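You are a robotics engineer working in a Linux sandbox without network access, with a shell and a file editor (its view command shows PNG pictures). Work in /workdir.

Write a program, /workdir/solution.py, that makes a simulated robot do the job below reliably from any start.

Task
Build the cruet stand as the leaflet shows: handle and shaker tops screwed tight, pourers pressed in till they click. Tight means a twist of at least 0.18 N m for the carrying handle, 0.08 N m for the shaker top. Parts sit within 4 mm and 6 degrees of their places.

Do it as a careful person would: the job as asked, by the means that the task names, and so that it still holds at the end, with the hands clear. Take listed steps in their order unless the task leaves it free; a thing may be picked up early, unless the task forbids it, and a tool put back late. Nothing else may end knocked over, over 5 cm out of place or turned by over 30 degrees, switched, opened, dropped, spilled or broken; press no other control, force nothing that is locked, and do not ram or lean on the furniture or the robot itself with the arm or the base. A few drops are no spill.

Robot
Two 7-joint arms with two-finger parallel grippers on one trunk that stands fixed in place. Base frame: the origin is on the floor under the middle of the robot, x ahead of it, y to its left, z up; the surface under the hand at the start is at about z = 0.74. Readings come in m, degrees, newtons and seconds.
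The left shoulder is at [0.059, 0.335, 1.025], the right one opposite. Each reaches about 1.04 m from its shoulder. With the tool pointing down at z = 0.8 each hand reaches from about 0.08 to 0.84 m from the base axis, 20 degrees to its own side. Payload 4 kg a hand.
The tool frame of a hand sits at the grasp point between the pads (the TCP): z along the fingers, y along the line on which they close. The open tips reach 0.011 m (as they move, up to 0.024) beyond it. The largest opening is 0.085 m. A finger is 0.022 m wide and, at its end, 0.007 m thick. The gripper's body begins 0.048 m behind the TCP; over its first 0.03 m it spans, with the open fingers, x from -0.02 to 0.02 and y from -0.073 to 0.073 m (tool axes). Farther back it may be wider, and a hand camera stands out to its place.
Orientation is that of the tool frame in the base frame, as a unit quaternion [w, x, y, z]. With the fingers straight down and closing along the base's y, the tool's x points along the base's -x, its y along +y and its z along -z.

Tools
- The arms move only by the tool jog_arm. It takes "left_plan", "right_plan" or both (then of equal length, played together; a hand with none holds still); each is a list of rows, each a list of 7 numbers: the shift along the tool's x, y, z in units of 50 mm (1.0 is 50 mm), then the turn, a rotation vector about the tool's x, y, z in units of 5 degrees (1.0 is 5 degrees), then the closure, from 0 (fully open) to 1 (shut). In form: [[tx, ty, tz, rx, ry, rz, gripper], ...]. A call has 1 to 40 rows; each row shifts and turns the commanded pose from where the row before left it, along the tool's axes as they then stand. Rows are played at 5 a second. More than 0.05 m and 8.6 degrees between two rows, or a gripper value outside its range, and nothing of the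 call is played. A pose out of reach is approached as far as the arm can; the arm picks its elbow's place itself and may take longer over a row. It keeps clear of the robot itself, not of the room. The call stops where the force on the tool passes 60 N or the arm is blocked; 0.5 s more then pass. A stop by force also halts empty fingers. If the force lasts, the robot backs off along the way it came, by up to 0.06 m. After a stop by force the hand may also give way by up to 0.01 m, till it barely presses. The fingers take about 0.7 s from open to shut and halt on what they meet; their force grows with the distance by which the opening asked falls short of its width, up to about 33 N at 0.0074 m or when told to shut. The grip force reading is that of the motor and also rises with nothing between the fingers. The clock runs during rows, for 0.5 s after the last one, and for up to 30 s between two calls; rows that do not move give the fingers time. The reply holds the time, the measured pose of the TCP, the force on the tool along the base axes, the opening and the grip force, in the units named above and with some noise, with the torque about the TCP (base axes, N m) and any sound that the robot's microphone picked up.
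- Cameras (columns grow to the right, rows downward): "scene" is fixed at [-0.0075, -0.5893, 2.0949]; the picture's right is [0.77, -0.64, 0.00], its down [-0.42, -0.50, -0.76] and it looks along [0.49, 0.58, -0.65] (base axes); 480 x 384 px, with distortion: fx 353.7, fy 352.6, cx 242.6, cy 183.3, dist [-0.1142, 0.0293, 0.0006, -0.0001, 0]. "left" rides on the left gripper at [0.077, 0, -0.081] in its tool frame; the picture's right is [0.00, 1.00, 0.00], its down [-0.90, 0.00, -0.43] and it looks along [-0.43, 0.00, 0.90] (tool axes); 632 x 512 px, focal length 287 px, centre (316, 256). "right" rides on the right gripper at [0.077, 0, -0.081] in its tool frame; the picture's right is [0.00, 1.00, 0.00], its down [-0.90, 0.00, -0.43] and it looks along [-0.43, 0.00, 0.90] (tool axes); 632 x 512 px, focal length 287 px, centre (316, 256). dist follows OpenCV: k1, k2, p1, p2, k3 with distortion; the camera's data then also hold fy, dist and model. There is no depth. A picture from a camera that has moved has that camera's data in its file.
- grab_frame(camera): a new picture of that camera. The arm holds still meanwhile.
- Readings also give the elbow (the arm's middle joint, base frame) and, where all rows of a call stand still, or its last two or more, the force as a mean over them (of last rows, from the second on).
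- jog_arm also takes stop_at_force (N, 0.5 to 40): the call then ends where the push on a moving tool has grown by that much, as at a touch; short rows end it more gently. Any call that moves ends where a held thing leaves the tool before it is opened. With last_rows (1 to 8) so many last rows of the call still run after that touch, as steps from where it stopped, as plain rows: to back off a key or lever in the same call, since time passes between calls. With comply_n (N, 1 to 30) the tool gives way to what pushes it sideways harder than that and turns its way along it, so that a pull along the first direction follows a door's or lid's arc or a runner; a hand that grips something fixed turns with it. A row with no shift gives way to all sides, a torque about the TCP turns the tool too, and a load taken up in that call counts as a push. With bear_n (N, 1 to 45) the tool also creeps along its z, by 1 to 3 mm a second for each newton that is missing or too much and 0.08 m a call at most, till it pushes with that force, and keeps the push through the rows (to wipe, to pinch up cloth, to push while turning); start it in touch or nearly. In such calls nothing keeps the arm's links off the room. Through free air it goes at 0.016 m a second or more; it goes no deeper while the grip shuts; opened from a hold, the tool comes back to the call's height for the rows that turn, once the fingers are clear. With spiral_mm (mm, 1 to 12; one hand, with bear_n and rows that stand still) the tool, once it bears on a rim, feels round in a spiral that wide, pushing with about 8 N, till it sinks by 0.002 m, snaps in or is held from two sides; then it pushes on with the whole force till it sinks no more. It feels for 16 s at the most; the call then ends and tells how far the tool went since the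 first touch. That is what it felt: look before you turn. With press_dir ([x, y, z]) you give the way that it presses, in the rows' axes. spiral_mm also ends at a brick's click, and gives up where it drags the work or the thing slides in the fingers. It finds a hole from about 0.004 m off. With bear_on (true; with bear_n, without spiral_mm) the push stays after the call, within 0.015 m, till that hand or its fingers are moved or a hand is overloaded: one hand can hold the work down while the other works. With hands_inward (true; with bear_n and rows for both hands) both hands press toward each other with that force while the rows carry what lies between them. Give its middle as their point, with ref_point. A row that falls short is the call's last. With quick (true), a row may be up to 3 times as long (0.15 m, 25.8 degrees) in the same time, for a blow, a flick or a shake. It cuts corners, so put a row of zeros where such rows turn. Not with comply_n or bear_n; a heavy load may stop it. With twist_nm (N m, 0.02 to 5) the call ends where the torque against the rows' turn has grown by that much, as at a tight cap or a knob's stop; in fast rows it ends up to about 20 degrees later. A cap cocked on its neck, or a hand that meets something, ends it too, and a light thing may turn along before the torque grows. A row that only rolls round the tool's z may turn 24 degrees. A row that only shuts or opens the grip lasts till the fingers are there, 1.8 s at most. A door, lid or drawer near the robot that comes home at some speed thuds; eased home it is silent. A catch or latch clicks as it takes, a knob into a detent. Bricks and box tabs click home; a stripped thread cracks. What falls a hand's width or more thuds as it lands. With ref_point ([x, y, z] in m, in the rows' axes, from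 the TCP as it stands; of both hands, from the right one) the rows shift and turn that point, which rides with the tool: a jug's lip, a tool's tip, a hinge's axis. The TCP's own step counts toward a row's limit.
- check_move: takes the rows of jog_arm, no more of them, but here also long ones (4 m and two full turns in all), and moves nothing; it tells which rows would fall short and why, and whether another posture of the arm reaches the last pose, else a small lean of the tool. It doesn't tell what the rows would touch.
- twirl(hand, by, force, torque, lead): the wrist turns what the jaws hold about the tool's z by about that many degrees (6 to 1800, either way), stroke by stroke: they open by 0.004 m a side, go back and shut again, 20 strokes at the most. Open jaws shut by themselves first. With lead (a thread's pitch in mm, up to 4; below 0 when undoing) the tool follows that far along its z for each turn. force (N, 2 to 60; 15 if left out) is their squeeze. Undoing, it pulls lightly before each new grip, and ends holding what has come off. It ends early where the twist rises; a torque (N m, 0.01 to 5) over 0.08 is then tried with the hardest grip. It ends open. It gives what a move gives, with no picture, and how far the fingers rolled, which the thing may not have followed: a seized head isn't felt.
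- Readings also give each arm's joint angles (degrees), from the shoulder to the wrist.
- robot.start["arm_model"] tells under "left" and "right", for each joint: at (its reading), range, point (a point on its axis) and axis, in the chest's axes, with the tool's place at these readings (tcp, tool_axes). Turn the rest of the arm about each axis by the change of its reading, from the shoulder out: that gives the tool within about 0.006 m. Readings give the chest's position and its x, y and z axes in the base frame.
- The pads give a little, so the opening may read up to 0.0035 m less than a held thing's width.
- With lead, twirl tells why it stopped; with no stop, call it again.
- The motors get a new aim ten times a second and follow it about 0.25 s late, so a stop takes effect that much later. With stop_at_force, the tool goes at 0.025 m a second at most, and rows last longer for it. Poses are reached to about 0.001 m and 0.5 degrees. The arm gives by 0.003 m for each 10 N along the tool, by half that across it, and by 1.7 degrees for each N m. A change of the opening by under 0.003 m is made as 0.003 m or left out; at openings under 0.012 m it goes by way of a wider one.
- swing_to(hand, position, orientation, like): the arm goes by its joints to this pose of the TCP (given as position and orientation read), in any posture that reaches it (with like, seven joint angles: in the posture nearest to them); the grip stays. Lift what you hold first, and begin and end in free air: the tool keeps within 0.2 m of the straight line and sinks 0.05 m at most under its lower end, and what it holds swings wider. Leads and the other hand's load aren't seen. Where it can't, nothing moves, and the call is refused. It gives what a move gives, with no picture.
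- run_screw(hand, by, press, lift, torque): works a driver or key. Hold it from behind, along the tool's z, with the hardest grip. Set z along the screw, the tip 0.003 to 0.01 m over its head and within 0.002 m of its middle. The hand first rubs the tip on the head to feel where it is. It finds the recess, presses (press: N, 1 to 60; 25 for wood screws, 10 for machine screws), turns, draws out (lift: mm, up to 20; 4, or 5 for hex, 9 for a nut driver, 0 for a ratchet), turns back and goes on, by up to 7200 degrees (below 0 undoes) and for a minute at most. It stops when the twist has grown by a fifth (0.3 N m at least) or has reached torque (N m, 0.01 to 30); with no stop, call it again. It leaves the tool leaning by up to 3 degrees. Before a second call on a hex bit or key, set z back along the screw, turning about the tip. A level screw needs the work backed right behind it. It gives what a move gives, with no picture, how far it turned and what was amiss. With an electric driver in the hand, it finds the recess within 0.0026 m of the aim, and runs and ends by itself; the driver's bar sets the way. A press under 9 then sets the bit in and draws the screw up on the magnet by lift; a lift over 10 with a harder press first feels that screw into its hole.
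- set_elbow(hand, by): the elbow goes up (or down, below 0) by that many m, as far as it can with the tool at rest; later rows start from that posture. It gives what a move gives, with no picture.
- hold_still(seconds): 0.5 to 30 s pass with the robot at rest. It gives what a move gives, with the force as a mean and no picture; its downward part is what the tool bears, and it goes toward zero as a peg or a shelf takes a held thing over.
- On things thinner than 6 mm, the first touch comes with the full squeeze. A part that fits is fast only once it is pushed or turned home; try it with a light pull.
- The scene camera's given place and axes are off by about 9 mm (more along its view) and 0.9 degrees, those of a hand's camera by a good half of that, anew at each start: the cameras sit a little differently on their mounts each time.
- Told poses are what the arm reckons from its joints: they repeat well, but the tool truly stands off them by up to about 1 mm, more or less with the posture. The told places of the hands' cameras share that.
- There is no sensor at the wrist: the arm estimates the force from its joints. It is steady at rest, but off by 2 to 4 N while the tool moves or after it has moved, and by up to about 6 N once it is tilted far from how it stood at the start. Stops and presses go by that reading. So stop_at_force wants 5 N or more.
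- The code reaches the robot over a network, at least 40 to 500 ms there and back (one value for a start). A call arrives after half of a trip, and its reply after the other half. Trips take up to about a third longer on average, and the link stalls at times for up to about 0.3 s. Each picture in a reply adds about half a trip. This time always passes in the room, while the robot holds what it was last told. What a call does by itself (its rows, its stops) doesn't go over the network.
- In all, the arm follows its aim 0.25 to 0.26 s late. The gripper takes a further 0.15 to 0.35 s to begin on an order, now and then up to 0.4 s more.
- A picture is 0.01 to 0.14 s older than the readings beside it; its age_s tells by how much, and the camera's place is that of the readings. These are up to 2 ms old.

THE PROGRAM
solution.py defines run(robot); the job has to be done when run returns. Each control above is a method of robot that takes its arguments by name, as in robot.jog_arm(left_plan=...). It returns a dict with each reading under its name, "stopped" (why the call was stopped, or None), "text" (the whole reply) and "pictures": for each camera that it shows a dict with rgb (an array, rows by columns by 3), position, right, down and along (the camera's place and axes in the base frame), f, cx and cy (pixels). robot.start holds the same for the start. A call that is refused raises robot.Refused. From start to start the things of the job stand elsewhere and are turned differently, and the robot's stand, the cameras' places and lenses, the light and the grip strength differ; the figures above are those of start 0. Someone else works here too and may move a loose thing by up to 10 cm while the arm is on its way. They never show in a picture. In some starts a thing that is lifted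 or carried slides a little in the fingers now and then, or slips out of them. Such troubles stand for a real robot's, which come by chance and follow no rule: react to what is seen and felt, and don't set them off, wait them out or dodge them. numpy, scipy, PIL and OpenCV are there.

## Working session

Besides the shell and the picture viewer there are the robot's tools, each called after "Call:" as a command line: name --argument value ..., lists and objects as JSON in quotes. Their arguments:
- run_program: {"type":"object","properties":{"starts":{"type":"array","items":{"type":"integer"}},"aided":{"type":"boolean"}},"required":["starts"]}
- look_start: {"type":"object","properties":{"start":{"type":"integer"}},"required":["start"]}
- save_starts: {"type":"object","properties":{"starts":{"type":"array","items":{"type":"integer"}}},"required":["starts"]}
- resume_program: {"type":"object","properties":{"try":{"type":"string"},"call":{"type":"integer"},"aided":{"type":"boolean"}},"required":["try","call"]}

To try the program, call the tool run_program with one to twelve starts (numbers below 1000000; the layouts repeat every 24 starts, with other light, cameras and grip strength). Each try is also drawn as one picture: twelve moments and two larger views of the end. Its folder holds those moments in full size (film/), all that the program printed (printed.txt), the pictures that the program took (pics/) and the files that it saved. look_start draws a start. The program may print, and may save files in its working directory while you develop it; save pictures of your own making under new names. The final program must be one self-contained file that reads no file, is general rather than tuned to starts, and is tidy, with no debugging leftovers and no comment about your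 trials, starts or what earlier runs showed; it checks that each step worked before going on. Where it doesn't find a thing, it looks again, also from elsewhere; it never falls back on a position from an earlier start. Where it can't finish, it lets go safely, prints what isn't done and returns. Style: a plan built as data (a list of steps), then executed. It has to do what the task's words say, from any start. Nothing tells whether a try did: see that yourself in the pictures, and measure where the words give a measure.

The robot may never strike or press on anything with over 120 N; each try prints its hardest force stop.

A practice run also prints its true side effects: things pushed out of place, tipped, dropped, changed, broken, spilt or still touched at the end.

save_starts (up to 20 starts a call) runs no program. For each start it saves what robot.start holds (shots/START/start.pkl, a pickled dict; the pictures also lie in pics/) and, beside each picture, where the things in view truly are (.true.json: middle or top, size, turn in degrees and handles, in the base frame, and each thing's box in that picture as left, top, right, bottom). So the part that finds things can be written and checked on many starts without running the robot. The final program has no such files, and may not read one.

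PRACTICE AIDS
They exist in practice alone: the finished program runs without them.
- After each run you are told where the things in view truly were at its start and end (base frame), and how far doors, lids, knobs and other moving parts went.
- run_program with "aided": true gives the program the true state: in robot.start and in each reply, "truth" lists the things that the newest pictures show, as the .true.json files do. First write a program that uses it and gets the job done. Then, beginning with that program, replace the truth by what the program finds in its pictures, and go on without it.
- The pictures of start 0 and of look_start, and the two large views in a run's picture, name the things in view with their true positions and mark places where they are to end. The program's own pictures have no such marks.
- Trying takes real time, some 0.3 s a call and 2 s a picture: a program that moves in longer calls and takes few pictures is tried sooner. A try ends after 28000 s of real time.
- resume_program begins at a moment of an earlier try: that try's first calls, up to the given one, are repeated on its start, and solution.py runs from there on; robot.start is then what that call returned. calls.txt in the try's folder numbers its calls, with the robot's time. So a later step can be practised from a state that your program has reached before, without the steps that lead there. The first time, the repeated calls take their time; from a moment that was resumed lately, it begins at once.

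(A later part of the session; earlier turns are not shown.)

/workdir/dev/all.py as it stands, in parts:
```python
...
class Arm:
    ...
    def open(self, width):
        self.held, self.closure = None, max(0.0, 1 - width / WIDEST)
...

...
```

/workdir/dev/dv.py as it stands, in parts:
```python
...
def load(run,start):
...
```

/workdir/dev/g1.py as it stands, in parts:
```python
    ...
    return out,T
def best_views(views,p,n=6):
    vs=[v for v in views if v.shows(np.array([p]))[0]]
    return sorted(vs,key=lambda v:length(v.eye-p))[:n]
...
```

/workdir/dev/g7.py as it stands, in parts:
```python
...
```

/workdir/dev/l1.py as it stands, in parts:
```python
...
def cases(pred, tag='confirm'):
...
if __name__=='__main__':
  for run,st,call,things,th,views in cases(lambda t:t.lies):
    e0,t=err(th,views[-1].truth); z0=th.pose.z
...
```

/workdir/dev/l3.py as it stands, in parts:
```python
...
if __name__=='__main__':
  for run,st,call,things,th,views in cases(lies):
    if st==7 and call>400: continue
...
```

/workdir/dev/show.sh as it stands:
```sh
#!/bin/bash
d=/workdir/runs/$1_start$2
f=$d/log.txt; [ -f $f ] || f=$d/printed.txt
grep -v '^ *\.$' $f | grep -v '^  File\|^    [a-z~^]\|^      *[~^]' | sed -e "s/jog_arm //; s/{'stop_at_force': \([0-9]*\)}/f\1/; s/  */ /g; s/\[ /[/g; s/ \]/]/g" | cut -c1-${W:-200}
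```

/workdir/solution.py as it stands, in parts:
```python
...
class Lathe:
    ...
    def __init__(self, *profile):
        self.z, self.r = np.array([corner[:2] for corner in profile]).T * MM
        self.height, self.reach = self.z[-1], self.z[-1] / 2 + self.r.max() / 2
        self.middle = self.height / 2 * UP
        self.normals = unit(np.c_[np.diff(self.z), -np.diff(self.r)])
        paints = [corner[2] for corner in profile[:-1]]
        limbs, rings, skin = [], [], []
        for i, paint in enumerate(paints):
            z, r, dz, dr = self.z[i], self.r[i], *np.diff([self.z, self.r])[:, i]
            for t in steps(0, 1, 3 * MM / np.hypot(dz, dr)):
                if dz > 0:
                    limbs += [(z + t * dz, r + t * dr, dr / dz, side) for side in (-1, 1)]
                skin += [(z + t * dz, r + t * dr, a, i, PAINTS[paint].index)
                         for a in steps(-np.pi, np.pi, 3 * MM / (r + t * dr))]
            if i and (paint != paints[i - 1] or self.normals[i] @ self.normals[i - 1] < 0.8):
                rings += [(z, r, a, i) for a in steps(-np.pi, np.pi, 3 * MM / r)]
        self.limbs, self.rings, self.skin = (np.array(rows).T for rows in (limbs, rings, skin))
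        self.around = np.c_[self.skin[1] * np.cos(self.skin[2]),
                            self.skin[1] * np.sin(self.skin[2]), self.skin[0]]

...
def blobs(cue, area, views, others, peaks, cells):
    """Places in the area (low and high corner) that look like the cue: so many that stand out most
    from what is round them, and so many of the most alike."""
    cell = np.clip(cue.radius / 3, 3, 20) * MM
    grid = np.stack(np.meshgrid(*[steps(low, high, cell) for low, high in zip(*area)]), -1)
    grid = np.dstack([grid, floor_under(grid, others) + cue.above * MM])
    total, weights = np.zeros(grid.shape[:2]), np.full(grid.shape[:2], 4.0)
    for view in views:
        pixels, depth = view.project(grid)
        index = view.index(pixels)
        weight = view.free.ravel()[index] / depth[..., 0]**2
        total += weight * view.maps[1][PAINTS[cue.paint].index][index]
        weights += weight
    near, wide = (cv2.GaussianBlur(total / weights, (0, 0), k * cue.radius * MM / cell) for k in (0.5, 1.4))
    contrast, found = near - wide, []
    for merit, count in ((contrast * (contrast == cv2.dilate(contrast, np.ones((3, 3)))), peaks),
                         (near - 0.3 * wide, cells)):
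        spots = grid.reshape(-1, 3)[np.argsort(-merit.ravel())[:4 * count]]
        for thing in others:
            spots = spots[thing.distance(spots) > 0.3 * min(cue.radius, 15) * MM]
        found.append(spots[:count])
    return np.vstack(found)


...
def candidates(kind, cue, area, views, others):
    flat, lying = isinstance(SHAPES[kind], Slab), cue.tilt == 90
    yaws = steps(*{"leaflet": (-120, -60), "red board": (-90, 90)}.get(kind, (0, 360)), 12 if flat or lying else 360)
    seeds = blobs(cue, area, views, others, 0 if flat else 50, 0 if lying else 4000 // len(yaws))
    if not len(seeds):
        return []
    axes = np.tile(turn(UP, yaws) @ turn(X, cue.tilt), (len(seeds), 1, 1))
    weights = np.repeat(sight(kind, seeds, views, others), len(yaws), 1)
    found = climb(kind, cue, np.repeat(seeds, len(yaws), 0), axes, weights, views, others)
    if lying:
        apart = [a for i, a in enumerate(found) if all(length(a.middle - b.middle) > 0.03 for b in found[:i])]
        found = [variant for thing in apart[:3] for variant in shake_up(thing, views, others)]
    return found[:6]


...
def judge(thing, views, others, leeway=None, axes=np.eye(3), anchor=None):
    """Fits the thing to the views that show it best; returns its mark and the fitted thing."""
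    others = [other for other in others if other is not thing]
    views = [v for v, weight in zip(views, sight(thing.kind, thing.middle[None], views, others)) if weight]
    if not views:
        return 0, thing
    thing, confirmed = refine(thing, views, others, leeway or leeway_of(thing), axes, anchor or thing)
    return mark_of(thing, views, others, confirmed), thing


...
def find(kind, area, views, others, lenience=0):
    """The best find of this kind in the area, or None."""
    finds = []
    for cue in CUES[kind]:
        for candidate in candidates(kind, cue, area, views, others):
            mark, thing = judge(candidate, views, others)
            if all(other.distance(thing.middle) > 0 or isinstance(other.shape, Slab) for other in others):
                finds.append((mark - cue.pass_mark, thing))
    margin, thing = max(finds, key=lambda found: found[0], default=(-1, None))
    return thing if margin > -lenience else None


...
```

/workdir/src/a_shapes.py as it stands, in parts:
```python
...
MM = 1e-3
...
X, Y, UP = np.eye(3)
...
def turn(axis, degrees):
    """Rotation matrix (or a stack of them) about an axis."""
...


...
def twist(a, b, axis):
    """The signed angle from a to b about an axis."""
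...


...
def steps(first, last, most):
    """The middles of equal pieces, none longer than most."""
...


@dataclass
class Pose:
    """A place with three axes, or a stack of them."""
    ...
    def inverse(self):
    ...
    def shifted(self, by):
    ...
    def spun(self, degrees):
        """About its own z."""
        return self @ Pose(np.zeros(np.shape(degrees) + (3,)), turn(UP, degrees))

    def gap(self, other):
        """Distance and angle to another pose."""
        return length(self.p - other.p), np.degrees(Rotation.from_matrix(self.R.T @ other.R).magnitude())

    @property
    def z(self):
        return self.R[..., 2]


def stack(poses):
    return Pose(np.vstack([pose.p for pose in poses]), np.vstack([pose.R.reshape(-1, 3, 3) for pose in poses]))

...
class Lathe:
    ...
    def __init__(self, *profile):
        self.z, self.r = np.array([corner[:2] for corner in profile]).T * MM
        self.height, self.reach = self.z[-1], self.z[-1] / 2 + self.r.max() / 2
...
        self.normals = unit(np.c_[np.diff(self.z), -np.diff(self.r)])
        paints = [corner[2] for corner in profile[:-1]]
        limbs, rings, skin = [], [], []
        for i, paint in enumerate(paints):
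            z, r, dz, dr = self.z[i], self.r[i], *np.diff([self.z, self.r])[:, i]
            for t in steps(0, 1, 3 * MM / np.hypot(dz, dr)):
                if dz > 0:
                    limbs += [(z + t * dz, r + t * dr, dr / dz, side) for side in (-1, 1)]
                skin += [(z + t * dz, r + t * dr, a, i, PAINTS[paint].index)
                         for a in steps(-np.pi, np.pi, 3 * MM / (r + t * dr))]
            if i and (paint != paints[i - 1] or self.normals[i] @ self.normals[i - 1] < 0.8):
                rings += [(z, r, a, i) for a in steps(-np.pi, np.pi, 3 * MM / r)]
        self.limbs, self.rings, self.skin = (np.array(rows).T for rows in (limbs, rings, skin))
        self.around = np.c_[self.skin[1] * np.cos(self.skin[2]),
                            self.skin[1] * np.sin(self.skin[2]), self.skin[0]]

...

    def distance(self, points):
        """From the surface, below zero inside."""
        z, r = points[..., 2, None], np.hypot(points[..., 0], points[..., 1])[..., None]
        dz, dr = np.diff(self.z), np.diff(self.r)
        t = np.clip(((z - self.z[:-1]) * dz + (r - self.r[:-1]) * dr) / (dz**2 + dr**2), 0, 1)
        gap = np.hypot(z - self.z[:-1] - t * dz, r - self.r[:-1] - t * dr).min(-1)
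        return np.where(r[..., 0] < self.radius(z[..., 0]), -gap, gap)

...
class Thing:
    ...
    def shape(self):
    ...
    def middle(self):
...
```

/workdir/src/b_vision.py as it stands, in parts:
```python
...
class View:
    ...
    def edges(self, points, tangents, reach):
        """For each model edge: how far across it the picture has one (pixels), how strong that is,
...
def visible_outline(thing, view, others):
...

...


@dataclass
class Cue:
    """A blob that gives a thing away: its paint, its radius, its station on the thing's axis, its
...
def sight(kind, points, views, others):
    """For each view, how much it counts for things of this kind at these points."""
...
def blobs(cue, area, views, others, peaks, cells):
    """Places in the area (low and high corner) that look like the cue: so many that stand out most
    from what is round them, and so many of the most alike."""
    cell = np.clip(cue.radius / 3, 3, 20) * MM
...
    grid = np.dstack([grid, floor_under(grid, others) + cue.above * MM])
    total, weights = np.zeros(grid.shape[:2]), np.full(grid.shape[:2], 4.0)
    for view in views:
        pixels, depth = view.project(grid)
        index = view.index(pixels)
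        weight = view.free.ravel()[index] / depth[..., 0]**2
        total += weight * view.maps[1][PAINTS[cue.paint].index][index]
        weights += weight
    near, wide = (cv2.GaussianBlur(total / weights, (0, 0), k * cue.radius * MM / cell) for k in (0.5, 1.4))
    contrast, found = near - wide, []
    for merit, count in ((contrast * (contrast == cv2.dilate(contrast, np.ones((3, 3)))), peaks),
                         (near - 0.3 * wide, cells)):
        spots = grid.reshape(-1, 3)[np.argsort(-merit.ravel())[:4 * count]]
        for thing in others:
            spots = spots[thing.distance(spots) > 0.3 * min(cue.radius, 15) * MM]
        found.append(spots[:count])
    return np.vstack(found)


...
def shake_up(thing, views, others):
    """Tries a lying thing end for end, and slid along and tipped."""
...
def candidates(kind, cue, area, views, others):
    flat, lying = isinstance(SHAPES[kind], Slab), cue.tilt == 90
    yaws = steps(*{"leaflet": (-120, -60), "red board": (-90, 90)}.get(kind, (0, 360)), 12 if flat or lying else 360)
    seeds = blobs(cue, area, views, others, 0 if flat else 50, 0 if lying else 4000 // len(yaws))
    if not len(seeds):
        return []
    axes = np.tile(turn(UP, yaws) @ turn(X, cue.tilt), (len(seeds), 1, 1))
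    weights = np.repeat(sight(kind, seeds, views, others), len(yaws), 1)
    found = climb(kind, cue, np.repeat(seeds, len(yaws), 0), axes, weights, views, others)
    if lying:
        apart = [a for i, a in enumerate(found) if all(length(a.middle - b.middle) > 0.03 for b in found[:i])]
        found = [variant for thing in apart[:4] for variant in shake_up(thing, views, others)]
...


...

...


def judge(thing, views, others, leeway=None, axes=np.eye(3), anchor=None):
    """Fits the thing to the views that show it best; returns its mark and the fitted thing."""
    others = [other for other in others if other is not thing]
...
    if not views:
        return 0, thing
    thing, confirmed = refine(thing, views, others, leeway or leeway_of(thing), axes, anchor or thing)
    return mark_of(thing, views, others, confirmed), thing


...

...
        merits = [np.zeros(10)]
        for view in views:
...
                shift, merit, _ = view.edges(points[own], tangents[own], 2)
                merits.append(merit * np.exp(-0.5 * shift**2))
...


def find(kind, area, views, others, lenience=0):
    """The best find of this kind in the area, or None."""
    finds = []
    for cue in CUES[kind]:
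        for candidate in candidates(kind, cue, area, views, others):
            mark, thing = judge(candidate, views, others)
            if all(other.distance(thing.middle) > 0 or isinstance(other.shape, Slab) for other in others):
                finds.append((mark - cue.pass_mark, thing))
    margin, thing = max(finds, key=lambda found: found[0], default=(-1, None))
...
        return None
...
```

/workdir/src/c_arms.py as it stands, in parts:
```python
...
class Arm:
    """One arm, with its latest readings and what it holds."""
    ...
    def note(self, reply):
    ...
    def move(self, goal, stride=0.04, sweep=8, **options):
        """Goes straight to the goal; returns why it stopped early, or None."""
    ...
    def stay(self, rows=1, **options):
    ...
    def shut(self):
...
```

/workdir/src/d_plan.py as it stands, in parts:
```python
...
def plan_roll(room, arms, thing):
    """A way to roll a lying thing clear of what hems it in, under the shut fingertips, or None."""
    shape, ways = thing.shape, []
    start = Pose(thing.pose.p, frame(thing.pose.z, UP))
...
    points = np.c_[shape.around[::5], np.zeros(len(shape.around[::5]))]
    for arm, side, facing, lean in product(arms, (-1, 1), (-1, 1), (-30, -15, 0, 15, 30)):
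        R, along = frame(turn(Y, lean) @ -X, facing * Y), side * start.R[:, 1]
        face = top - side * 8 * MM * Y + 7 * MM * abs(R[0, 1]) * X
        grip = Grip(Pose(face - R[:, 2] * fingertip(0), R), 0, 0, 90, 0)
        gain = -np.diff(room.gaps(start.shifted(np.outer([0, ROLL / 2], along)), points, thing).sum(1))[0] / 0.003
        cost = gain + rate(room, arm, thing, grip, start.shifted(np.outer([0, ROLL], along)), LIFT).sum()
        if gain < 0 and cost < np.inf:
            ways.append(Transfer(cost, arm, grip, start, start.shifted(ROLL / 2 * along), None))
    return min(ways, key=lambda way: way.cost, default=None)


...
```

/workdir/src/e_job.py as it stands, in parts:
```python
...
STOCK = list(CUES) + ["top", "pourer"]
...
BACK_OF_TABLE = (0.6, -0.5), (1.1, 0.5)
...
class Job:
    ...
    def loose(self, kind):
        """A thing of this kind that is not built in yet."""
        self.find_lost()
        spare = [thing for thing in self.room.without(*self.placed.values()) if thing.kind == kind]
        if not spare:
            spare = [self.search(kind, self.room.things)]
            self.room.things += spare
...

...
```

```bash
cd /workdir && python3 - <<'EOF'
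def sub(f, a, b):
    s=open(f).read(); assert s.count(a)==1,(f,a,s.count(a)); open(f,'w').write(s.replace(a,b))
sub('src/a_shapes.py','''        self.middle = self.height / 2 * UP
''','''        self.middle, self.belly = self.height / 2 * UP, self.z[self.r == self.r.max()].mean() * UP
''')
sub('src/d_plan.py','''    top = np.array([shape.r.max(), 0, shape.z[shape.r == shape.r.max()].mean()])
''','''    top = shape.belly + shape.r.max() * X
''')
sub('src/b_vision.py','''def find(kind, area''','''def right_way_round(thing, views, others):
    """A lying thing, or the same end for end: the edges in which the two differ count most."""
    fits = [judge(Thing(thing.kind, pose), views, others)
            for pose in (thing.pose, thing.pose @ Pose(2 * thing.shape.belly, turn(X, 180)))]
    views, marks = best_views(thing, views, others), []
    for (mark, fit), (_, rival) in zip(fits, fits[::-1]):
        merits = [np.zeros(10)]
        for view in views:
            points, tangents = visible_outline(fit, view, others)
            if (own := rival.distance(points) > 3 * MM).any():
                shift, merit, _ = view.edges(points[own], tangents[own], 2)
                merits.append(merit * np.exp(-0.5 * shift**2))
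        marks.append(mark + 1.5 * np.concatenate(merits).mean())
    return fits[np.argmax(marks)][1]


def find(kind, area''')
sub('src/b_vision.py','''    return thing if margin > -lenience else None''','''    if margin < -lenience:
        return None
    return right_way_round(thing, views, others) if thing.lies else thing''')
sub('src/b_vision.py','''def judge(thing, views''','''def best_views(thing, views, others):
    return [view for view, weight in zip(views, sight(thing.kind, thing.middle[None], views, others)) if weight]


def judge(thing, views''')
sub('src/b_vision.py','''    views = [v for v, weight in zip(views, sight(thing.kind, thing.middle[None], views, others)) if weight]
''','''    views = best_views(thing, views, others)
''')
sub('src/b_vision.py','''for thing in apart[:3] for variant in shake_up(thing, views, others)]
    return found[:6]''','''for thing in apart[:4] for variant in shake_up(thing, views, others)]
    return found[:8]''')
sub('src/b_vision.py','''    grid = np.stack(np.meshgrid(*[steps(low, high, cell) for low, high in zip(*area)]), -1)''','''    grid = np.stack(np.meshgrid(*[steps(low, high, cell) for low, high in zip(*np.maximum(area, NEAR_CORNER))]), -1)''')
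sub('src/b_vision.py','''@dataclass
class Cue:''','''NEAR_CORNER = 0.28, -0.7


@dataclass
class Cue:''')
sub('src/a_shapes.py','''    def distance(self, points):
        return self.shape.distance(self.pose.inverse() @ points)
''','''    @property
    def lies(self):
        return isinstance(self.shape, Lathe) and abs(self.pose.z[2]) < 0.7

    def distance(self, points):
        return self.shape.distance(self.pose.inverse() @ points)
''')
s=open('src/e_job.py').read()
s=s.replace('''def lies(thing):
    return isinstance(thing.shape, Lathe) and abs(thing.pose.z[2]) < 0.7


''','').replace('lies(thing)','thing.lies').replace('key=lies','key=lambda thing: thing.lies').replace('WHOLE_TABLE = (0.22, -0.65), (0.96, 0.55)','WHOLE_TABLE = NEAR_CORNER, (0.96, 0.55)')
open('src/e_job.py','w').write(s)
for f in('dev/log.py','dev/g7.py','dev/l1.py','dev/g9.py'):
    s=open(f).read().replace('lies(t)','t.lies').replace('lies(th)','th.lies').replace('lies(g)','g.lies').replace('cases(lies)','cases(lambda t:t.lies)'); open(f,'w').write(s)
EOF
grep -n "lies" src/*.py | grep -v '"""'; (OMP_NUM_THREADS=1 python3 dev/g7.py 2 4 6 10 7 > /tmp/g7a.txt 2>&1 &); W=200 dev/show.sh 019 7 | grep -n "STEP" | tail -8; W=200 dev/show.sh 019 7 | awk '/STEP set_in salt top/{f=1} f' | head -70
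```

```text
src/a_shapes.py:5:fetches one part, stands it up if it lies, sets it in, fastens it and checks the result.
src/a_shapes.py:313:    def lies(self):
src/b_vision.py:437:    return right_way_round(thing, views, others) if thing.lies else thing
src/e_job.py:147:        if thing.lies:
src/e_job.py:238:            if thing.lies and (way is None or way.grip.opening - way.grip.width < 7 * MM):
src/e_job.py:297:        return min(spare, key=lambda thing: thing.lies)
107: 826.0 #443 STEP set_in salt shaker cpu 52
123: 921.5 #510 STEP set_in pepper shaker cpu 55
132: 968.0 #542 STEP set_in salt top cpu 56
141:1005.6 #573 STEP screw_top salt top cpu 58
147:1035.4 #593 STEP screw_top salt top cpu 58
155:1067.1 #617 STEP screw_top salt top cpu 59
163:1098.5 #641 STEP screw_top salt top cpu 59
183:1186.3 #700 STEP screw_top salt top cpu 59
 968.0 #542 STEP set_in salt top cpu 56
 978.0 #549 confirm top [547, 549] True [1.23, 1.23] moved [-0.1 0.4 0.] err [-0.3 -0. -0.2] tilt 0/0
 978.0 #549 way top right w30/40 a0 lean 0 cost 1.7 -> salt top [433.6 -18.5 818.5]
 994.7 #563 in hand top 563 [0.97, 1.04] was err [0.1 -0.7 -1.4] tilt 0/0 now err [-0.1 -0.8 -1.4] tilt 0/0
 994.7 #563 confirm salt shaker [561, 563] True [1.43, 1.43] moved [-0.1 -0.2 0.] err [-0.5 0.3 -0.4] tilt 0/0
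 994.7 #563 aim [433.6 -18.6 845.2]
1000.2 #567 r f6 [433.6 -18.7 844.8] F [-0.2 -1.3 1.8] Tz 0.38 w 30.4 TOUCH 
1001.5 #568 r f6 [433.5 -18.9 844.8] F [-0.3 -1.2 1.5] Tz 0.39 w 30.4 TOUCH 
1005.6 #573 sits top [571, 573] True [1.42, 1.42] err [0.5 0.3 -0.9] tilt 0/0
1005.6 #573 STEP screw_top salt top cpu 58
1018.1 #581 confirm top [579, 581] True [1.52, 1.52] moved [-0.6 -0.8 0.] err [-0.2 -0.5 -0.9] tilt 0/0
1018.1 #581 way top left w30/40 a0 lean 0 cost 0.0 -> None None
1028.5 #589 l {'bear_n': 16} [434.2 -20.6 845.6] F [-2.6 2.8 13.] Tz -0.22 w 30.4 
1031.3 #590 l {'bear_n': 16} [434. -20.3 844.4] F [-0.4 2.5 13.6] Tz -0.29 w 30.4 
salt top: row 1 steps farther than a row can; nothing moved
1035.4 #593 STEP screw_top salt top cpu 58
1041.0 #599 confirm top [597, 599] True [1.59, 1.59] moved [0.8 -0.5 0.] err [-0.3 -1. 0.1] tilt 0/0
1041.0 #599 way top left w30/40 a0 lean 0 cost 0.0 -> None None
1050.8 #607 l {'bear_n': 16} [434.3 -19.8 845.6] F [-1.5 2.6 13.2] Tz -0.21 w 30.4 
1053.5 #608 l {'bear_n': 16} [434.9 -19.9 844.4] F [-2. 3.7 16.] Tz -0.26 w 30.1 
1060.2 #613 l {'bear_n': 16} [434.6 -20.6 843.8] F [-1.6 4.9 12.9] Tz -0.19 w 30.1 
1062.9 #614 l {'bear_n': 16} [434.5 -20.1 842.9] F [0.3 4.1 15.5] Tz -0.33 w 30.1 
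salt top: row 1 steps farther than a row can; nothing moved
1067.1 #617 STEP screw_top salt top cpu 59
1072.7 #623 confirm top [621, 623] True [1.64, 1.65] moved [0.5 -0. 0.] err [-0.8 -1. 1.1] tilt 0/0
1072.7 #623 way top left w30/40 a0 lean 0 cost 0.0 -> None None
1082.2 #631 l {'bear_n': 16} [435. -20.7 845.] F [-1.9 3.7 12.2] Tz -0.22 w 30.4 
1084.9 #632 l {'bear_n': 16} [434.3 -20.3 843.9] F [-3.4 4.3 15.] Tz -0.2 w 30.1 
1091.5 #637 l {'bear_n': 16} [435.2 -20.6 844.5] F [-1.4 1. 13.5] Tz -0.27 w 30.4 
1094.2 #638 l {'bear_n': 16} [434.5 -20.7 843.2] F [-1.9 3. 13.6] Tz -0.29 w 30.1 
salt top: row 1 steps farther than a row can; nothing moved
1098.5 #641 STEP screw_top salt top cpu 59
1104.2 #647 confirm top [645, 647] True [1.57, 1.56] moved [0.2 -0.7 -0.] err [-0.6 -1.7 2.1] tilt 0/0
1104.2 #647 way top left w30/40 a0 lean 0 cost 0.0 -> None None
1113.2 #654 l {'bear_n': 16} [435.1 -21.5 844.6] F [-0.2 2.1 12.7] Tz -0.31 w 30.1 
1115.8 #655 l {'bear_n': 16} [433.7 -20.9 843.4] F [-3.2 2. 15.1] Tz -0.23 w 30.1 
1122.5 #660 l {'bear_n': 16} [434.9 -20.3 843.6] F [-1.4 1.2 12.7] Tz -0.12 w 30.4 
1125.2 #661 l {'bear_n': 16} [434.8 -20.2 842.4] F [-0.9 3.5 15.3] Tz -0.14 w 30.4 
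1131.8 #666 l {'bear_n': 16} [435.1 -21.1 844.5] F [-1.7 3.5 13.2] Tz -0.3 w 30.1 
1134.5 #667 l {'bear_n': 16} [434.3 -20.7 842.9] F [-3.5 3.8 15.4] Tz -0.44 w 30.1 
1141.1 #672 l {'bear_n': 16} [435.4 -20.9 842.6] F [-1.9 0.8 12.4] Tz -0.22 w 30.1 
1143.8 #673 l {'bear_n': 16} [434.2 -20.7 841.3] F [-4. 2.7 14.7] Tz -0.18 w 30.1 
1150.7 #678 l {'bear_n': 16} [435. -20.6 842.5] F [-1.7 0.4 12.4] Tz -0.19 w 30.4 
1153.4 #679 l {'bear_n': 16} [433.5 -19.5 836.9] F [-6.3 5.2 15.9] Tz -0.21 w 30.1 
1160.4 #684 l {'bear_n': 16} [435.6 -20.4 841.5] F [-2.4 1.6 13.3] Tz -0.1 w 30.4 
1163.1 #685 l {'bear_n': 16} [433.1 -19.2 835.9] F [-4.9 5. 10.9] Tz -0.4 w 30.1 
1170.1 #690 l {'bear_n': 16} [435.7 -20.6 842.] F [-1.6 1.9 13.1] Tz -0.21 w 30.1 
1172.8 #691 l {'bear_n': 16} [433. -20.2 839.1] F [-4.2 5.6 14.8] Tz -0.23 w 30.4 
1179.6 #696 l {'bear_n': 16} [436. -21.4 841.2] F [-1.3 2.1 12.4] Tz -0.48 w 29.5 
1182.2 #697 l {'bear_n': 16} [432.8 -19.9 838.5] F [-7.5 4.2 18.2] Tz -0.04 w 30.1 
salt top: row 1 steps farther than a row can; nothing moved
1186.3 #700 STEP screw_top salt top cpu 59
1191.9 #706 confirm top [704, 706] True [1.42, 1.43] moved [0.6 0.9 -0.] err [0.1 -1.8 4.] tilt 0/0
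1191.9 #706 way top left w30/40 a0 lean 0 cost 0.0 -> None None
1201.8 #714 l {'bear_n': 16} [435.8 -19.8 845.5] F [-1. 0.7 12.9] Tz -0.34 w 30.4 
1204.5 #715 l {'bear_n': 16} [433.7 -19.4 845.4] F [-6. 3.6 15.4] Tz -0.18 w 30.4 
salt top: row 1 steps farther than a row can; nothing moved
Not done: screw top (salt top), set in (pepper top), screw top (pepper top), set in (toothpick pot)
1214.3 #721 END cpu 60
```

```bash
cd /workdir && sed -n '578,596p' runs/019_start7/calls.txt | cut -c1-170; cat /tmp/g7a.txt; python3 - <<'EOF'
import pickle
D=pickle.load(open('/workdir/runs/019_start7/dump.pkl','rb'))
for e in D:
    if e['views'][-1]['call'] in (563,573,581,599,623,647,706):
        print(e['views'][-1]['call'],[(t['name'][:9],t['centre'],t['yaw'],t['tilt']) for t in e['views'][-1]['truth'] if t['name'] in('shaker top','white salt shaker','cruet stand')])
print(D[-1]['views'][-1]['truth'][0])
EOF
```

```text
578 1017.0 s jog_arm
579 1017.0 s grab_frame
580 1018.1 s jog_arm
581 1018.2 s grab_frame
582 1019.2 s jog_arm
583 1020.0 s jog_arm
584 1021.6 s jog_arm
585 1024.5 s jog_arm
586 1025.3 s jog_arm
587 1026.1 s jog_arm
588 1027.3 s jog_arm
589 1028.5 s jog_arm
590 1031.3 s jog_arm
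591 1032.9 s jog_arm
592 1033.7 s jog_arm
593 1035.4 s jog_arm
594 1036.5 s jog_arm
595 1039.1 s jog_arm
596 1039.9 s jog_arm
Traceback (most recent call last):
  File "/workdir/dev/g7.py", line 5, in <module>
    th=find(k,BACK_OF_TABLE if k=='leaflet' else WHOLE_TABLE,views,things)
  File "/workdir/dev/all.py", line 753, in find
    mark, thing = judge(candidate, views, others)
                  ~~~~~^^^^^^^^^^^^^^^^^^^^^^^^^^
  File "/workdir/dev/all.py", line 690, in judge
    views = best_views(thing, views, others)
  File "<string>", line 14, in best_views
TypeError: 'Thing' object is not iterable
563 [('cruet sta', [0.382, -0.051, 0.774], 179.0, 0), ('white sal', [0.434, -0.019, 0.789], -40.0, 0), ('shaker to', [0.434, -0.018, 0.866], -135.0, 0), ('shaker to', [0.566, -0.357, 0.758], 117.0, 0)]
563 [('cruet sta', [0.382, -0.051, 0.774], 179.0, 0), ('white sal', [0.434, -0.019, 0.789], -40.0, 0), ('shaker to', [0.434, -0.018, 0.866], -135.0, 0), ('shaker to', [0.566, -0.357, 0.758], 117.0, 0)]
573 [('cruet sta', [0.382, -0.051, 0.774], 179.0, 0), ('white sal', [0.433, -0.019, 0.789], -40.0, 0), ('shaker to', [0.433, -0.019, 0.828], -135.0, 0), ('shaker to', [0.566, -0.357, 0.758], 117.0, 0)]
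581 [('cruet sta', [0.382, -0.051, 0.774], 179.0, 0), ('white sal', [0.433, -0.019, 0.789], -40.0, 0), ('shaker to', [0.433, -0.019, 0.828], -135.0, 0), ('shaker to', [0.566, -0.357, 0.758], 117.0, 0)]
599 [('cruet sta', [0.382, -0.051, 0.774], 179.0, 0), ('white sal', [0.434, -0.019, 0.789], -42.0, 0), ('shaker to', [0.434, -0.019, 0.827], 145.0, 0), ('shaker to', [0.566, -0.357, 0.758], 117.0, 0)]
623 [('cruet sta', [0.382, -0.051, 0.774], 180.0, 0), ('white sal', [0.435, -0.019, 0.789], -45.0, 0), ('shaker to', [0.435, -0.019, 0.826], -15.0, 0), ('shaker to', [0.566, -0.357, 0.758], 117.0, 0)]
647 [('cruet sta', [0.382, -0.051, 0.774], 180.0, 0), ('white sal', [0.435, -0.019, 0.789], -45.0, 0), ('shaker to', [0.435, -0.019, 0.825], -175.0, 0), ('shaker to', [0.566, -0.357, 0.758], 117.0, 0)]
706 [('cruet sta', [0.381, -0.052, 0.774], 180.0, 0), ('white sal', [0.435, -0.018, 0.789], 52.0, 0), ('shaker to', [0.435, -0.018, 0.823], -43.0, 0), ('shaker to', [0.566, -0.357, 0.758], 117.0, 0)]
{'name': 'cruet stand', 'centre': [0.381, -0.052, 0.774], 'size': [0.16, 0.12, 0.068], 'yaw': 180.0, 'tilt': 0, 'foot_top_z': [0.74, 0.808]}
```

```bash
cd /workdir && sed -i 's/^def best_views(views,p,n=6)/def near_views(views,p,n=6)/' dev/g1.py && (OMP_NUM_THREADS=1 python3 dev/g7.py 2 4 6 10 7 > /tmp/g7a.txt 2>&1 &); cat > dev/test_top.py <<'EOF'

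np.set_printoptions(precision=2, suppress=True, linewidth=220)
def run(robot):
    import pickle
    arm = Arm.__new__(Arm); arm.robot, arm.side, arm.sign, arm.held, arm.closure = robot, 'left', 1, None, 1-40/85
    arm.note(robot.hold_still(seconds=0.5)); print([k for k in arm.reply if k.startswith('left')])
    def truth():
        T = robot.grab_frame(camera='left')['truth']
        return [(t['centre'], t['yaw']) for t in T if t['name'] in ('shaker top', 'white salt shaker', 'cruet stand') and t['centre'][0] < .5]
    tool = arm.pose; done = 0
    for i in range(13):
        arm.shut(); arm.stay(3, bear_n=16); a = arm.pose; t0 = arm.reply['left_wrist_torque'][2]
        st = arm.move(arm.pose.spun(80), bear_n=16, twist_nm=0.1)
        went = twist(a.R[:,0], arm.pose.R[:,0], a.z); done += went
        print(i, f'went {went:.0f} z {a.p[2]*1e3:.1f} {arm.pose.p[2]*1e3:.1f} Tz {t0} {arm.reply["left_wrist_torque"][2]}', np.array(arm.reply['left_force']), st and st[:60], truth(), np.round(arm.reply['left_joint angles'][2]))
        arm.open(0.04)
        goal = tool.shifted(-min(5, 2.5*done/360)*MM*UP)
        arm.move(goal)
EOF
cat src/a_shapes.py src/b_vision.py src/c_arms.py dev/test_top.py > solution.py
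```

```text
(no output)
```

Call:
resume_program --try "019_start7" --call 587 --aided true

```text
start 7: the program ran to its end; ended at 1123 s after 79 calls; force stops 0; side effects: cruet salt is still touched; picture: runs/021_start7/film.png
truly, at the start (base frame, m): cruet stand middle [0.592, -0.093, 0.774], turned -142.0 degrees; holed rail middle [0.545, 0.13, 0.774], turned -90.0 degrees; green oil cruet middle [0.711, -0.41, 0.806], turned 128.0 degrees; brown vinegar cruet middle [0.689, -0.525, 0.763], turned 179.0 degrees; white salt shaker middle [0.694, -0.201, 0.756], turned 176.0 degrees; black pepper shaker middle [0.6, -0.285, 0.783], turned -90.0 degrees; blue toothpick pot middle [0.636, -0.373, 0.783], turned -42.0 degrees; carrying handle middle [0.655, 0.07, 0.821], turned -90.0 degrees; pourer middle [0.655, 0.19, 0.772], turned -90.0 degrees; pourer middle [0.655, 0.13, 0.772], turned -90.0 degrees; shaker top middle [0.537, -0.279, 0.758], turned -180.0 degrees; shaker top middle [0.566, -0.357, 0.758], turned 117.0 degrees; white cruet board middle [0.6, -0.35, 0.745], turned -90.0 degrees; red drying board middle [0.6, 0.13, 0.756], turned -90.0 degrees; blue saucer middle [0.52, -0.7, 0.758], turned -90.0 degrees
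truly, at the end (base frame, m): cruet stand middle [0.382, -0.051, 0.774], turned 179.0 degrees; holed rail middle [0.382, -0.05, 0.788], turned 179.0 degrees; green oil cruet middle [0.43, -0.077, 0.812], turned 69.0 degrees; brown vinegar cruet middle [0.334, -0.075, 0.812], turned 152.0 degrees; white salt shaker middle [0.435, -0.017, 0.79], turned -15.0 degrees; black pepper shaker middle [0.329, -0.016, 0.789], turned -75.0 degrees; blue toothpick pot middle [0.636, -0.373, 0.783], turned -42.0 degrees; carrying handle middle [0.382, -0.077, 0.856], turned -29.0 degrees; pourer middle [0.43, -0.077, 0.882], turned -120.0 degrees; shaker top middle [0.433, -0.018, 0.825], turned 154.0 degrees; shaker top middle [0.566, -0.357, 0.758], turned 117.0 degrees; red drying board middle [0.6, 0.13, 0.756], turned -90.0 degrees; white cruet board middle [0.6, -0.35, 0.745], turned -90.0 degrees; blue saucer middle [0.52, -0.7, 0.758], turned -90.0 degrees; cruet stand leaflet middle [0.873, -0.033, 0.873], turned -91.0 degrees
4], 179.0), ([0.434, -0.02, 0.789], -38.0), ([0.434, -0.02, 0.828], -152.0)] -22.0
1 went 30 z 844.9 843.7 Tz -0.21 -0.02 [1.1 1.5 2.7] stopped in row 6 (left hand): the torque grew by the amount  [([0.382, -0.051, 0.774], 179.0), ([0.434, -0.02, 0.789], -36.0), ([0.434, -0.02, 0.827], -178.0)] -26.0
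2 went 80 z 844.5 843.4 Tz -0.08 -0.06 [-1.5  2.  13.9] None [([0.382, -0.051, 0.774], 179.0), ([0.435, -0.02, 0.789], -37.0), ([0.435, -0.02, 0.827], 105.0)] -39.0
3 went 4 z 836.1 836.2 Tz -0.33 -0.28 [-0.2  1.   1.1] stopped in row 2 (left hand): the torque grew by the amount  [([0.382, -0.051, 0.774], 179.0), ([0.435, -0.02, 0.789], -37.0), ([0.435, -0.02, 0.827], 100.0)] -18.0
4 went 10 z 843.3 843.2 Tz -0.3 -0.4 [0.1 0.5 0. ] stopped in row 3 (left hand): the torque grew by the amount  [([0.382, -0.051, 0.774], 179.0), ([0.435, -0.02, 0.789], -35.0), ([0.435, -0.02, 0.827], 88.0)] -20.0
5 went 80 z 843.6 841.0 Tz -0.17 -0.13 [-0.1  2.1 16. ] None [([0.382, -0.051, 0.774], 179.0), ([0.435, -0.02, 0.789], -36.0), ([0.435, -0.02, 0.826], 14.0)] -38.0
6 went 3 z 835.9 835.9 Tz -0.22 -0.38 [0.7 1.6 0.2] stopped in row 2 (left hand): the torque grew by the amount  [([0.382, -0.051, 0.774], 179.0), ([0.433, -0.02, 0.789], -36.0), ([0.433, -0.02, 0.826], 12.0)] -18.0
7 went 80 z 842.5 841.4 Tz -0.25 -0.26 [-1.1  1.1 14.9] None [([0.382, -0.051, 0.774], 179.0), ([0.434, -0.02, 0.789], -39.0), ([0.434, -0.02, 0.826], -72.0)] -38.0
8 went 2 z 835.6 835.6 Tz -0.4 -0.32 [-1.3  1.6  0.2] stopped in row 2 (left hand): the torque grew by the amount  [([0.382, -0.051, 0.774], 179.0), ([0.434, -0.02, 0.789], -41.0), ([0.434, -0.02, 0.826], -74.0)] -18.0
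9 went 42 z 842.9 842.2 Tz -0.25 -0.32 [0.7 0.7 1.1] stopped in row 8 (left hand): the torque grew by the amount  [([0.382, -0.051, 0.774], 179.0), ([0.434, -0.021, 0.789], -39.0), ([0.435, -0.021, 0.825], -117.0)] -28.0
10 went 6 z 843.7 843.6 Tz -0.29 -0.22 [-0.7 -0.1  0.8] stopped in row 3 (left hand): the torque grew by the amount  [([0.382, -0.051, 0.774], 179.0), ([0.435, -0.021, 0.789], -35.0), ([0.435, -0.021, 0.825], -123.0)] -19.0
11 went 25 z 842.4 841.6 Tz -0.29 -0.41 [0.6 0.3 0.3] stopped in row 5 (left hand): the torque grew by the amount  [([0.382, -0.051, 0.774], 179.0), ([0.435, -0.021, 0.789], -33.0), ([0.435, -0.021, 0.825], -147.0)] -24.0
12 went 80 z 842.6 841.6 Tz -0.19 -0.2 [ 1.4  1.7 16.1] None [([0.382, -0.051, 0.774], 179.0), ([0.435, -0.021, 0.789], -35.0), ([0.435, -0.021, 0.824], 134.0)] -38.0
```

```bash
cd /workdir && cat /tmp/g7a.txt; for d in runs/00* runs/01[0-4]*; do echo $d $(wc -l < $d/printed.txt) $(grep -c "twirl" $d/solution.py) $(grep -c bear_n $d/solution.py); done; ls -t dev/t?.py | head; cat dev/t8.py dev/t7.py
```

```text
2 30s (pepper shaker lies 1.18 flip 1.10) (handle lies 1.16 flip 0.72)
4 28s (oil cruet lies 1.34 flip 0.88) (pepper shaker lies 1.07 flip 0.91) (pourer lies 1.17) (pourer lies 1.05)
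6 30s (oil cruet lies 1.19) (salt shaker lies 1.52 flip 1.54) (pourer lies 1.02)
10 27s (oil cruet lies 1.34) (pepper shaker lies 1.18 flip 1.05) (handle lies 1.30 flip 0.83)
7 24s (vinegar cruet lies 1.13) (salt shaker lies 1.65 flip 1.53)
runs/003_start1
runs/004_start16 29 0 0
runs/005_start16 21 0 0
runs/006_start23 60 0 0
runs/007_start23 28 0 1
runs/008_start23 46 1 1
runs/009_start23 52 1 0
runs/010_start23 47 0 0
runs/011_start23 36 0 0
runs/012_start23 35 0 1
runs/013_start23 20 0 1
runs/014_start1 1 0 0
runs/014_start4 1 0 0
runs/014_start5 1 0 0
runs/014_start6 1 0 0
dev/t8.py
dev/t7.py
dev/t6.py
dev/t5.py
dev/t4.py
dev/t3.py
dev/t2.py
dev/t1.py
import time
VIEWS=[(0.45,0.28,1.03,5,0),(0.66,0.30,1.02,5,8),(0.60,0.08,1.02,10,5),(0.62,0.16,1.0,90,0),(0.66,0.38,1.0,90,0),(0.48,0.12,1.0,180,0),(0.58,0.06,1.0,270,0),(0.64,0.28,1.0,270,0)]
def run(robot):
    L,R=hands(robot); D=[]
    truth0=list(robot.start['truth'])
    quiet(R,[.35,-.45,1.05],down(-60))
    for H,s in((L,1),(R,-1)):
        for x,y,z,yaw,pitch in VIEWS:
            quiet(H,[x,s*y,z],down(s*yaw,pitch)); o=H.snap()
            p=o['pictures'][H.side]; truth0+=o['truth']
            D.append(dict(side=H.side,pic={k:v for k,v in p.items() if k!='rgb'},read={k:v for k,v in H.last.items() if k.startswith(H.side)}))
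        if s>0: quiet(H,[.35,.45,1.05],down(120))
    th={(t['name'],tuple(t['centre'])):t for t in truth0}
    pickle.dump(dict(views=D,truth=list(th.values())),open('survey.pkl','wb'))
def roll(H,deg,n,pre=0,post=0,**kw):
    z=[[0,0,0,0,0,0,H.g]]
    H.last=H.r.jog_arm(**{H.side+'_plan':z*pre+[[0,0,0,0,0,deg/n/5,H.g]]*n+z*post},**kw); H.sync(); return H.last
def run(robot):
    L,R=hands(robot); R.g=1
    for k in range(4):
        a=[roll(L,15,1,post=k//2*3)['left_wrist_torque'][2] for i in range(5)]
        b=roll(L,-75,4)['left_wrist_torque'][2]
        print('air',a,b)
    p0=R.p.copy(); R0=down(-80)
    grip(R,G(.04)); R.go(p0,R0)
    for i in range(16):
        grip(R,1)
        o=roll(R,65,5,pre=3,post=2,bear_n=10)
        T={t['name']:t for t in R.snap()['truth'] if t['centre'][0]<.53}
        c,s=T['shaker top'],T['white salt shaker']
        print(i,o['right_position'],o.get('right_mean force',o['right_force'])[2],o['right_wrist_torque'][2],o['right_grip_width'],'cap',c['yaw'],c['foot_top_z'],c['tilt'],'shaker',s['yaw'],o['stopped'] or '',[k for k in o if 'sound' in k or 'heard' in k])
        grip(R,G(.04)); R.go(p0-[0,0,.0003*i],R0,turn=8)bash: runs/003_start1/printed.txt: No such file or directory
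grep: runs/003_start1/solution.py: No such file or directory
grep: runs/003_start1/solution.py: No such file or directory
```

```bash
cd /workdir && cut -c1-190 runs/012_start23/printed.txt | tail -24; cut -c1-190 runs/013_start23/printed.txt; tail -22 runs/012_start23/solution.py | cut -c1-220
```

```text
    shaker top [0.465, 0.049, 0.828] 110.0 0 [0.819, 0.836]
    white salt shaker [0.466, 0.049, 0.789] -75.0 0 [0.756, 0.823]
roll{'bear_n': 10} 395.6 [0.4671, 0.0487, 0.8435] F [-0.1, -0.1, -0.3] T [-0.04, -0.04, 0.02] w 0.0304 34.3 J7 70.9 | the torque grew by the amount asked; the commanded pose is now the mea 
    shaker top [0.467, 0.049, 0.828] 93.0 0 [0.819, 0.836]
    white salt shaker [0.467, 0.048, 0.789] -73.0 0 [0.756, 0.823]
roll{'bear_n': 20} 401.8 [0.4682, 0.0492, 0.8423] F [0.3, 0.7, -0.7] T [-0.06, 0.08, 0.13] w 0.0304 33.5 J7 99.2 | the torque grew by the amount asked; the commanded pose is now the mea 
    shaker top [0.467, 0.049, 0.827] 64.0 1 [0.819, 0.836]
    white salt shaker [0.467, 0.049, 0.789] -70.0 1 [0.756, 0.823]
roll{'bear_n': 20} 408.8 [0.4692, 0.0502, 0.8377] F [-2.2, -2.1, 16.6] T [-0.12, -0.08, 0.09] w 0.0304 34.2 J7 97.9 |  
    shaker top [0.467, 0.05, 0.827] 4.0 1 [0.818, 0.836]
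    white salt shaker [0.467, 0.05, 0.789] -73.0 1 [0.756, 0.823]
roll{'bear_n': 20} 415.3 [0.4695, 0.0491, 0.8163] F [-0.8, 0.2, -1.3] T [0.02, -0.11, 0.13] w 0.0 26.5 J7 136.0 | the torque grew by the amount asked; the commanded pose is now the mea 
    shaker top [0.45, 0.029, 0.827] 31.0 0 [0.818, 0.835]
    white salt shaker [0.45, 0.029, 0.789] -46.0 0 [0.756, 0.822]
roll{'bear_n': 20} 421.5 [0.4701, 0.0491, 0.8163] F [-1.6, 0.1, -1.0] T [-0.11, -0.07, 0.03] w 0.0 25.5 J7 168.1 | the torque grew by the amount asked; the commanded pose is now the mea 
    shaker top [0.457, 0.023, 0.827] 16.0 0 [0.818, 0.835]
    white salt shaker [0.457, 0.023, 0.789] -59.0 0 [0.756, 0.822]
roll{'bear_n': 20} 427.1 [0.4731, 0.0467, 0.8163] F [0.0, 1.0, 0.5] T [-0.12, -0.03, 0.03] w 0.0 26.9 J7 168.6 | the torque grew by the amount asked; the commanded pose is now the mea 
    shaker top [0.458, 0.022, 0.827] -13.0 0 [0.818, 0.835]
    white salt shaker [0.458, 0.022, 0.789] -82.0 0 [0.756, 0.822]
t_elbow: [0.474, -0.254, 1.042]
right joints allow a turn about the tool's z of: [350.0, 0.0]
chest position: [-0.0001, -0.0002, 1.0249]
chest axes: [[1.0, 0.0, 0.0], [0.0, 1.0, 0.0], [0.0, 0.0, 1.0]]
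air [0.03, -0.01, -0.1, -0.08, -0.2] -0.11
air [-0.14, -0.04, -0.11, -0.05, -0.13] -0.05
air [-0.04, -0.01, -0.05, 0.04, -0.03] 0.0
air [-0.08, -0.12, -0.13, 0.04, -0.01] -0.13
0 [0.4663, 0.049, 0.844] 9.91 -0.04 0.0296 cap -156.0 [0.819, 0.836] 1 shaker 67.0  []
1 [0.4657, 0.0492, 0.8373] 10.2 0.0 0.0296 cap 139.0 [0.818, 0.836] 1 shaker 66.0  []
2 [0.465, 0.049, 0.8371] 10.6 0.07 0.0301 cap 74.0 [0.818, 0.835] 1 shaker 65.0  []
3 [0.4654, 0.0487, 0.8365] 10.54 0.02 0.0301 cap 10.0 [0.817, 0.835] 1 shaker 63.0  []
4 [0.4651, 0.05, 0.8357] 9.5 0.02 0.0304 cap -56.0 [0.817, 0.834] 0 shaker 29.0  []
5 [0.4629, 0.0488, 0.836] 9.38 0.02 0.0301 cap -121.0 [0.817, 0.834] 1 shaker -8.0  []
6 [0.4648, 0.0481, 0.8361] 10.63 0.19 0.0301 cap 174.0 [0.817, 0.834] 0 shaker -61.0  []
7 [0.4642, 0.0489, 0.8361] 10.37 0.21 0.0296 cap 109.0 [0.817, 0.834] 0 shaker -105.0  []
8 [0.4654, 0.0485, 0.8361] 9.75 -0.06 0.0296 cap 45.0 [0.816, 0.833] 0 shaker -128.0  []
9 [0.4656, 0.0486, 0.8356] 9.56 0.16 0.0301 cap -20.0 [0.816, 0.833] 0 shaker -175.0  []
10 [0.4665, 0.0494, 0.8352] 10.3 -0.1 0.0304 cap -84.0 [0.816, 0.833] 0 shaker 120.0  []
11 [0.4647, 0.049, 0.8354] 10.69 0.11 0.0301 cap -150.0 [0.816, 0.833] 0 shaker 57.0  []
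12 [0.4636, 0.0487, 0.8354] 9.5 0.16 0.0301 cap 146.0 [0.816, 0.833] 0 shaker 4.0  []
13 [0.4658, 0.0488, 0.8355] 10.81 0.19 0.0301 cap 81.0 [0.816, 0.833] 0 shaker -61.0  []
14 [0.4662, 0.049, 0.8356] 10.79 0.11 0.0301 cap 16.0 [0.816, 0.833] 0 shaker -126.0  []
15 [0.4641, 0.0486, 0.8323] 11.24 0.2 0.0323 cap -45.0 [0.816, 0.835] 3 shaker 174.0  []
def grip(H,g): H.go(g=g); return H.last
def still(H,n,**kw):
    H.last=H.r.jog_arm(**{H.side+'_plan':[[0,0,0,0,0,0,H.g]]*n},**kw); H.sync(); return H.last
def t0(robot):
    T={}
    for t in robot.start['truth']: T.setdefault(t['name'],[]).append(t)
    return T
def hands(robot):
    st=robot.start
    if 'left_position' not in st or 'arm_model' not in st:
        o=robot.hold_still(seconds=0.5)
        robot.start.update({k:v for k,v in o.items() if k not in('truth','pictures')})
    return Hand(robot,'left'),Hand(robot,'right')
def roll(H,deg,n,**kw):
    H.last=H.r.jog_arm(**{H.side+'_plan':[[0,0,0,0,0,deg/n/5,H.g]]*n},**kw); H.sync(); return H.last
def run(robot):
    L,R=hands(robot); R.g=1
    still(R,3); say('start',R)
    for i,kw in enumerate([{},{},{},dict(bear_n=5),dict(bear_n=10),dict(bear_n=20),dict(bear_n=20),dict(bear_n=20),dict(bear_n=20),dict(bear_n=20)]):
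        roll(R,60,5,twist_nm=.1,**kw); say(f'roll{kw}',R); truth(R,'shaker top','white salt shaker')
        grip(R,G(.04)); roll(R,-60,3); grip(R,1)
    print(R.last['text'][-200:])
```

```bash
cd /workdir && for s in 7 5 22 23 10; do W=330 dev/show.sh 019 $s 2>/dev/null | grep -B1 "twirl" ; done | cut -c1-330; grep -h -A3 twirl runs/008_start23/printed.txt runs/009_start23/printed.txt | cut -c1-300 | head -30; grep -h twirl runs/00[89]_start23/solution.py | cut -c1-200
```

```text
 228.3 #145 way handle left w30/40 a0 lean 0 cost 0.2 -> None None
 298.7 #152 twirl l {'by': 1800, 'force': 30, 'torque': 0.28, 'lead': 1.25} [381.2 -76.8 921.2] F [0.4 0.1 1.6] Tz -0.38 w 44.5 {'fingers rolled': 810.0, 'strokes': 6}
 365.2 #153 twirl l {'by': 1800, 'force': 30, 'torque': 0.28, 'lead': 1.25} [381.3 -76.8 918.9] F [0.4 0.8 -0.3] Tz -0.21 w 44.8 the twist at the wrist rose to the torque asked for {'fingers rolled': 630.0, 'strokes': 6}
 358.0 #254 way handle left w30/40 a0 lean 0 cost 0.2 -> None None
 427.9 #261 twirl l {'by': 1800, 'force': 30, 'torque': 0.28, 'lead': 1.25} [423. -26.9 919.9] F [-0.6 -0.4 2.7] Tz -0.14 w 44.4 {'fingers rolled': 800.0, 'strokes': 5}
 495.2 #262 twirl l {'by': 1800, 'force': 30, 'torque': 0.28, 'lead': 1.25} [422.1 -26.5 916.9] F [-0.8 0.4 0.9] Tz -0.12 w 44.4 the twist at the wrist rose to the torque asked for {'fingers rolled': 630.0, 'strokes': 6}
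 228.1 #143 way handle left w30/40 a0 lean 0 cost 0.2 -> None None
 300.2 #150 twirl l {'by': 1800, 'force': 30, 'torque': 0.28, 'lead': 1.25} [421.5 -25.9 919.8] F [-1. -1. -0.5] Tz -0.05 w 44.5 {'fingers rolled': 800.0, 'strokes': 5}
 367.5 #151 twirl l {'by': 1800, 'force': 30, 'torque': 0.28, 'lead': 1.25} [421.7 -25.4 917.9] F [-0.2 -1.4 0.4] Tz -0.06 w 44.5 the twist at the wrist rose to the torque asked for {'fingers rolled': 630.0, 'strokes': 6}
twirl 149.4 [0.4129, -0.0099, 0.9215] F [-0.54, -2.49, 0.47] T [0.46, -0.08, -0.09] w 0.0445 0.0 J7 28.8 |  {'fingers rolled': 360.0, 'strokes': 4}
    carrying handle [0.412, -0.01, 0.859] 100.0 0 [0.796, 0.923]
    cruet stand [0.413, 0.016, 0.774] 179.0 0 [0.74, 0.808]
time_s: 149.4
--
twirl 183.0 [0.4134, -0.0095, 0.9201] F [1.29, -1.23, -0.02] T [0.19, 0.19, -0.02] w 0.0448 0.1 J7 28.0 |  {'fingers rolled': 360.0, 'strokes': 4}
    carrying handle [0.412, -0.01, 0.858] 100.0 0 [0.794, 0.921]
    cruet stand [0.413, 0.016, 0.774] 179.0 0 [0.74, 0.808]
twirl 217.3 [0.4136, -0.0093, 0.9194] F [-1.37, -0.74, 0.31] T [0.16, -0.13, -0.28] w 0.0448 0.1 J7 25.7 |  {'fingers rolled': 360.0, 'strokes': 4}
    carrying handle [0.412, -0.01, 0.857] 99.0 0 [0.793, 0.92]
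    cruet stand [0.413, 0.016, 0.774] 179.0 0 [0.74, 0.808]
twirl 250.8 [0.4136, -0.0092, 0.9179] F [-1.3, -1.02, 0.08] T [0.17, -0.2, -0.09] w 0.0448 0.1 J7 26.9 |  {'fingers rolled': 360.0, 'strokes': 4}
    carrying handle [0.412, -0.01, 0.855] 97.0 0 [0.792, 0.919]
    cruet stand [0.413, 0.016, 0.774] 179.0 0 [0.74, 0.808]
--
twirl 263.0 [0.4134, -0.0094, 0.9182] F [-0.47, -1.79, -1.02] T [0.25, 0.04, 0.01] w 0.0445 0.0 J7 29.9 | the twist at the wrist rose to the torque asked for {'fingers rolled': 1.0, 'strokes': 2}
    carrying handle [0.412, -0.009, 0.855] 89.0 0 [0.792, 0.919]
    cruet stand [0.413, 0.017, 0.774] 179.0 0 [0.74, 0.808]
the twist at the wrist rose to the torque asked for
        L.last=robot.twirl(hand='left',by=360,force=30,torque=0.25,lead=1.25); L.sync(); say('twirl',L); truth(L,'carrying handle','cruet stand')
        L.last=robot.twirl(hand='left',by=360,force=30,torque=0.25,lead=1.25); L.sync(); say('twirl',L); T=truth(L,'carrying handle','cruet stand')
```

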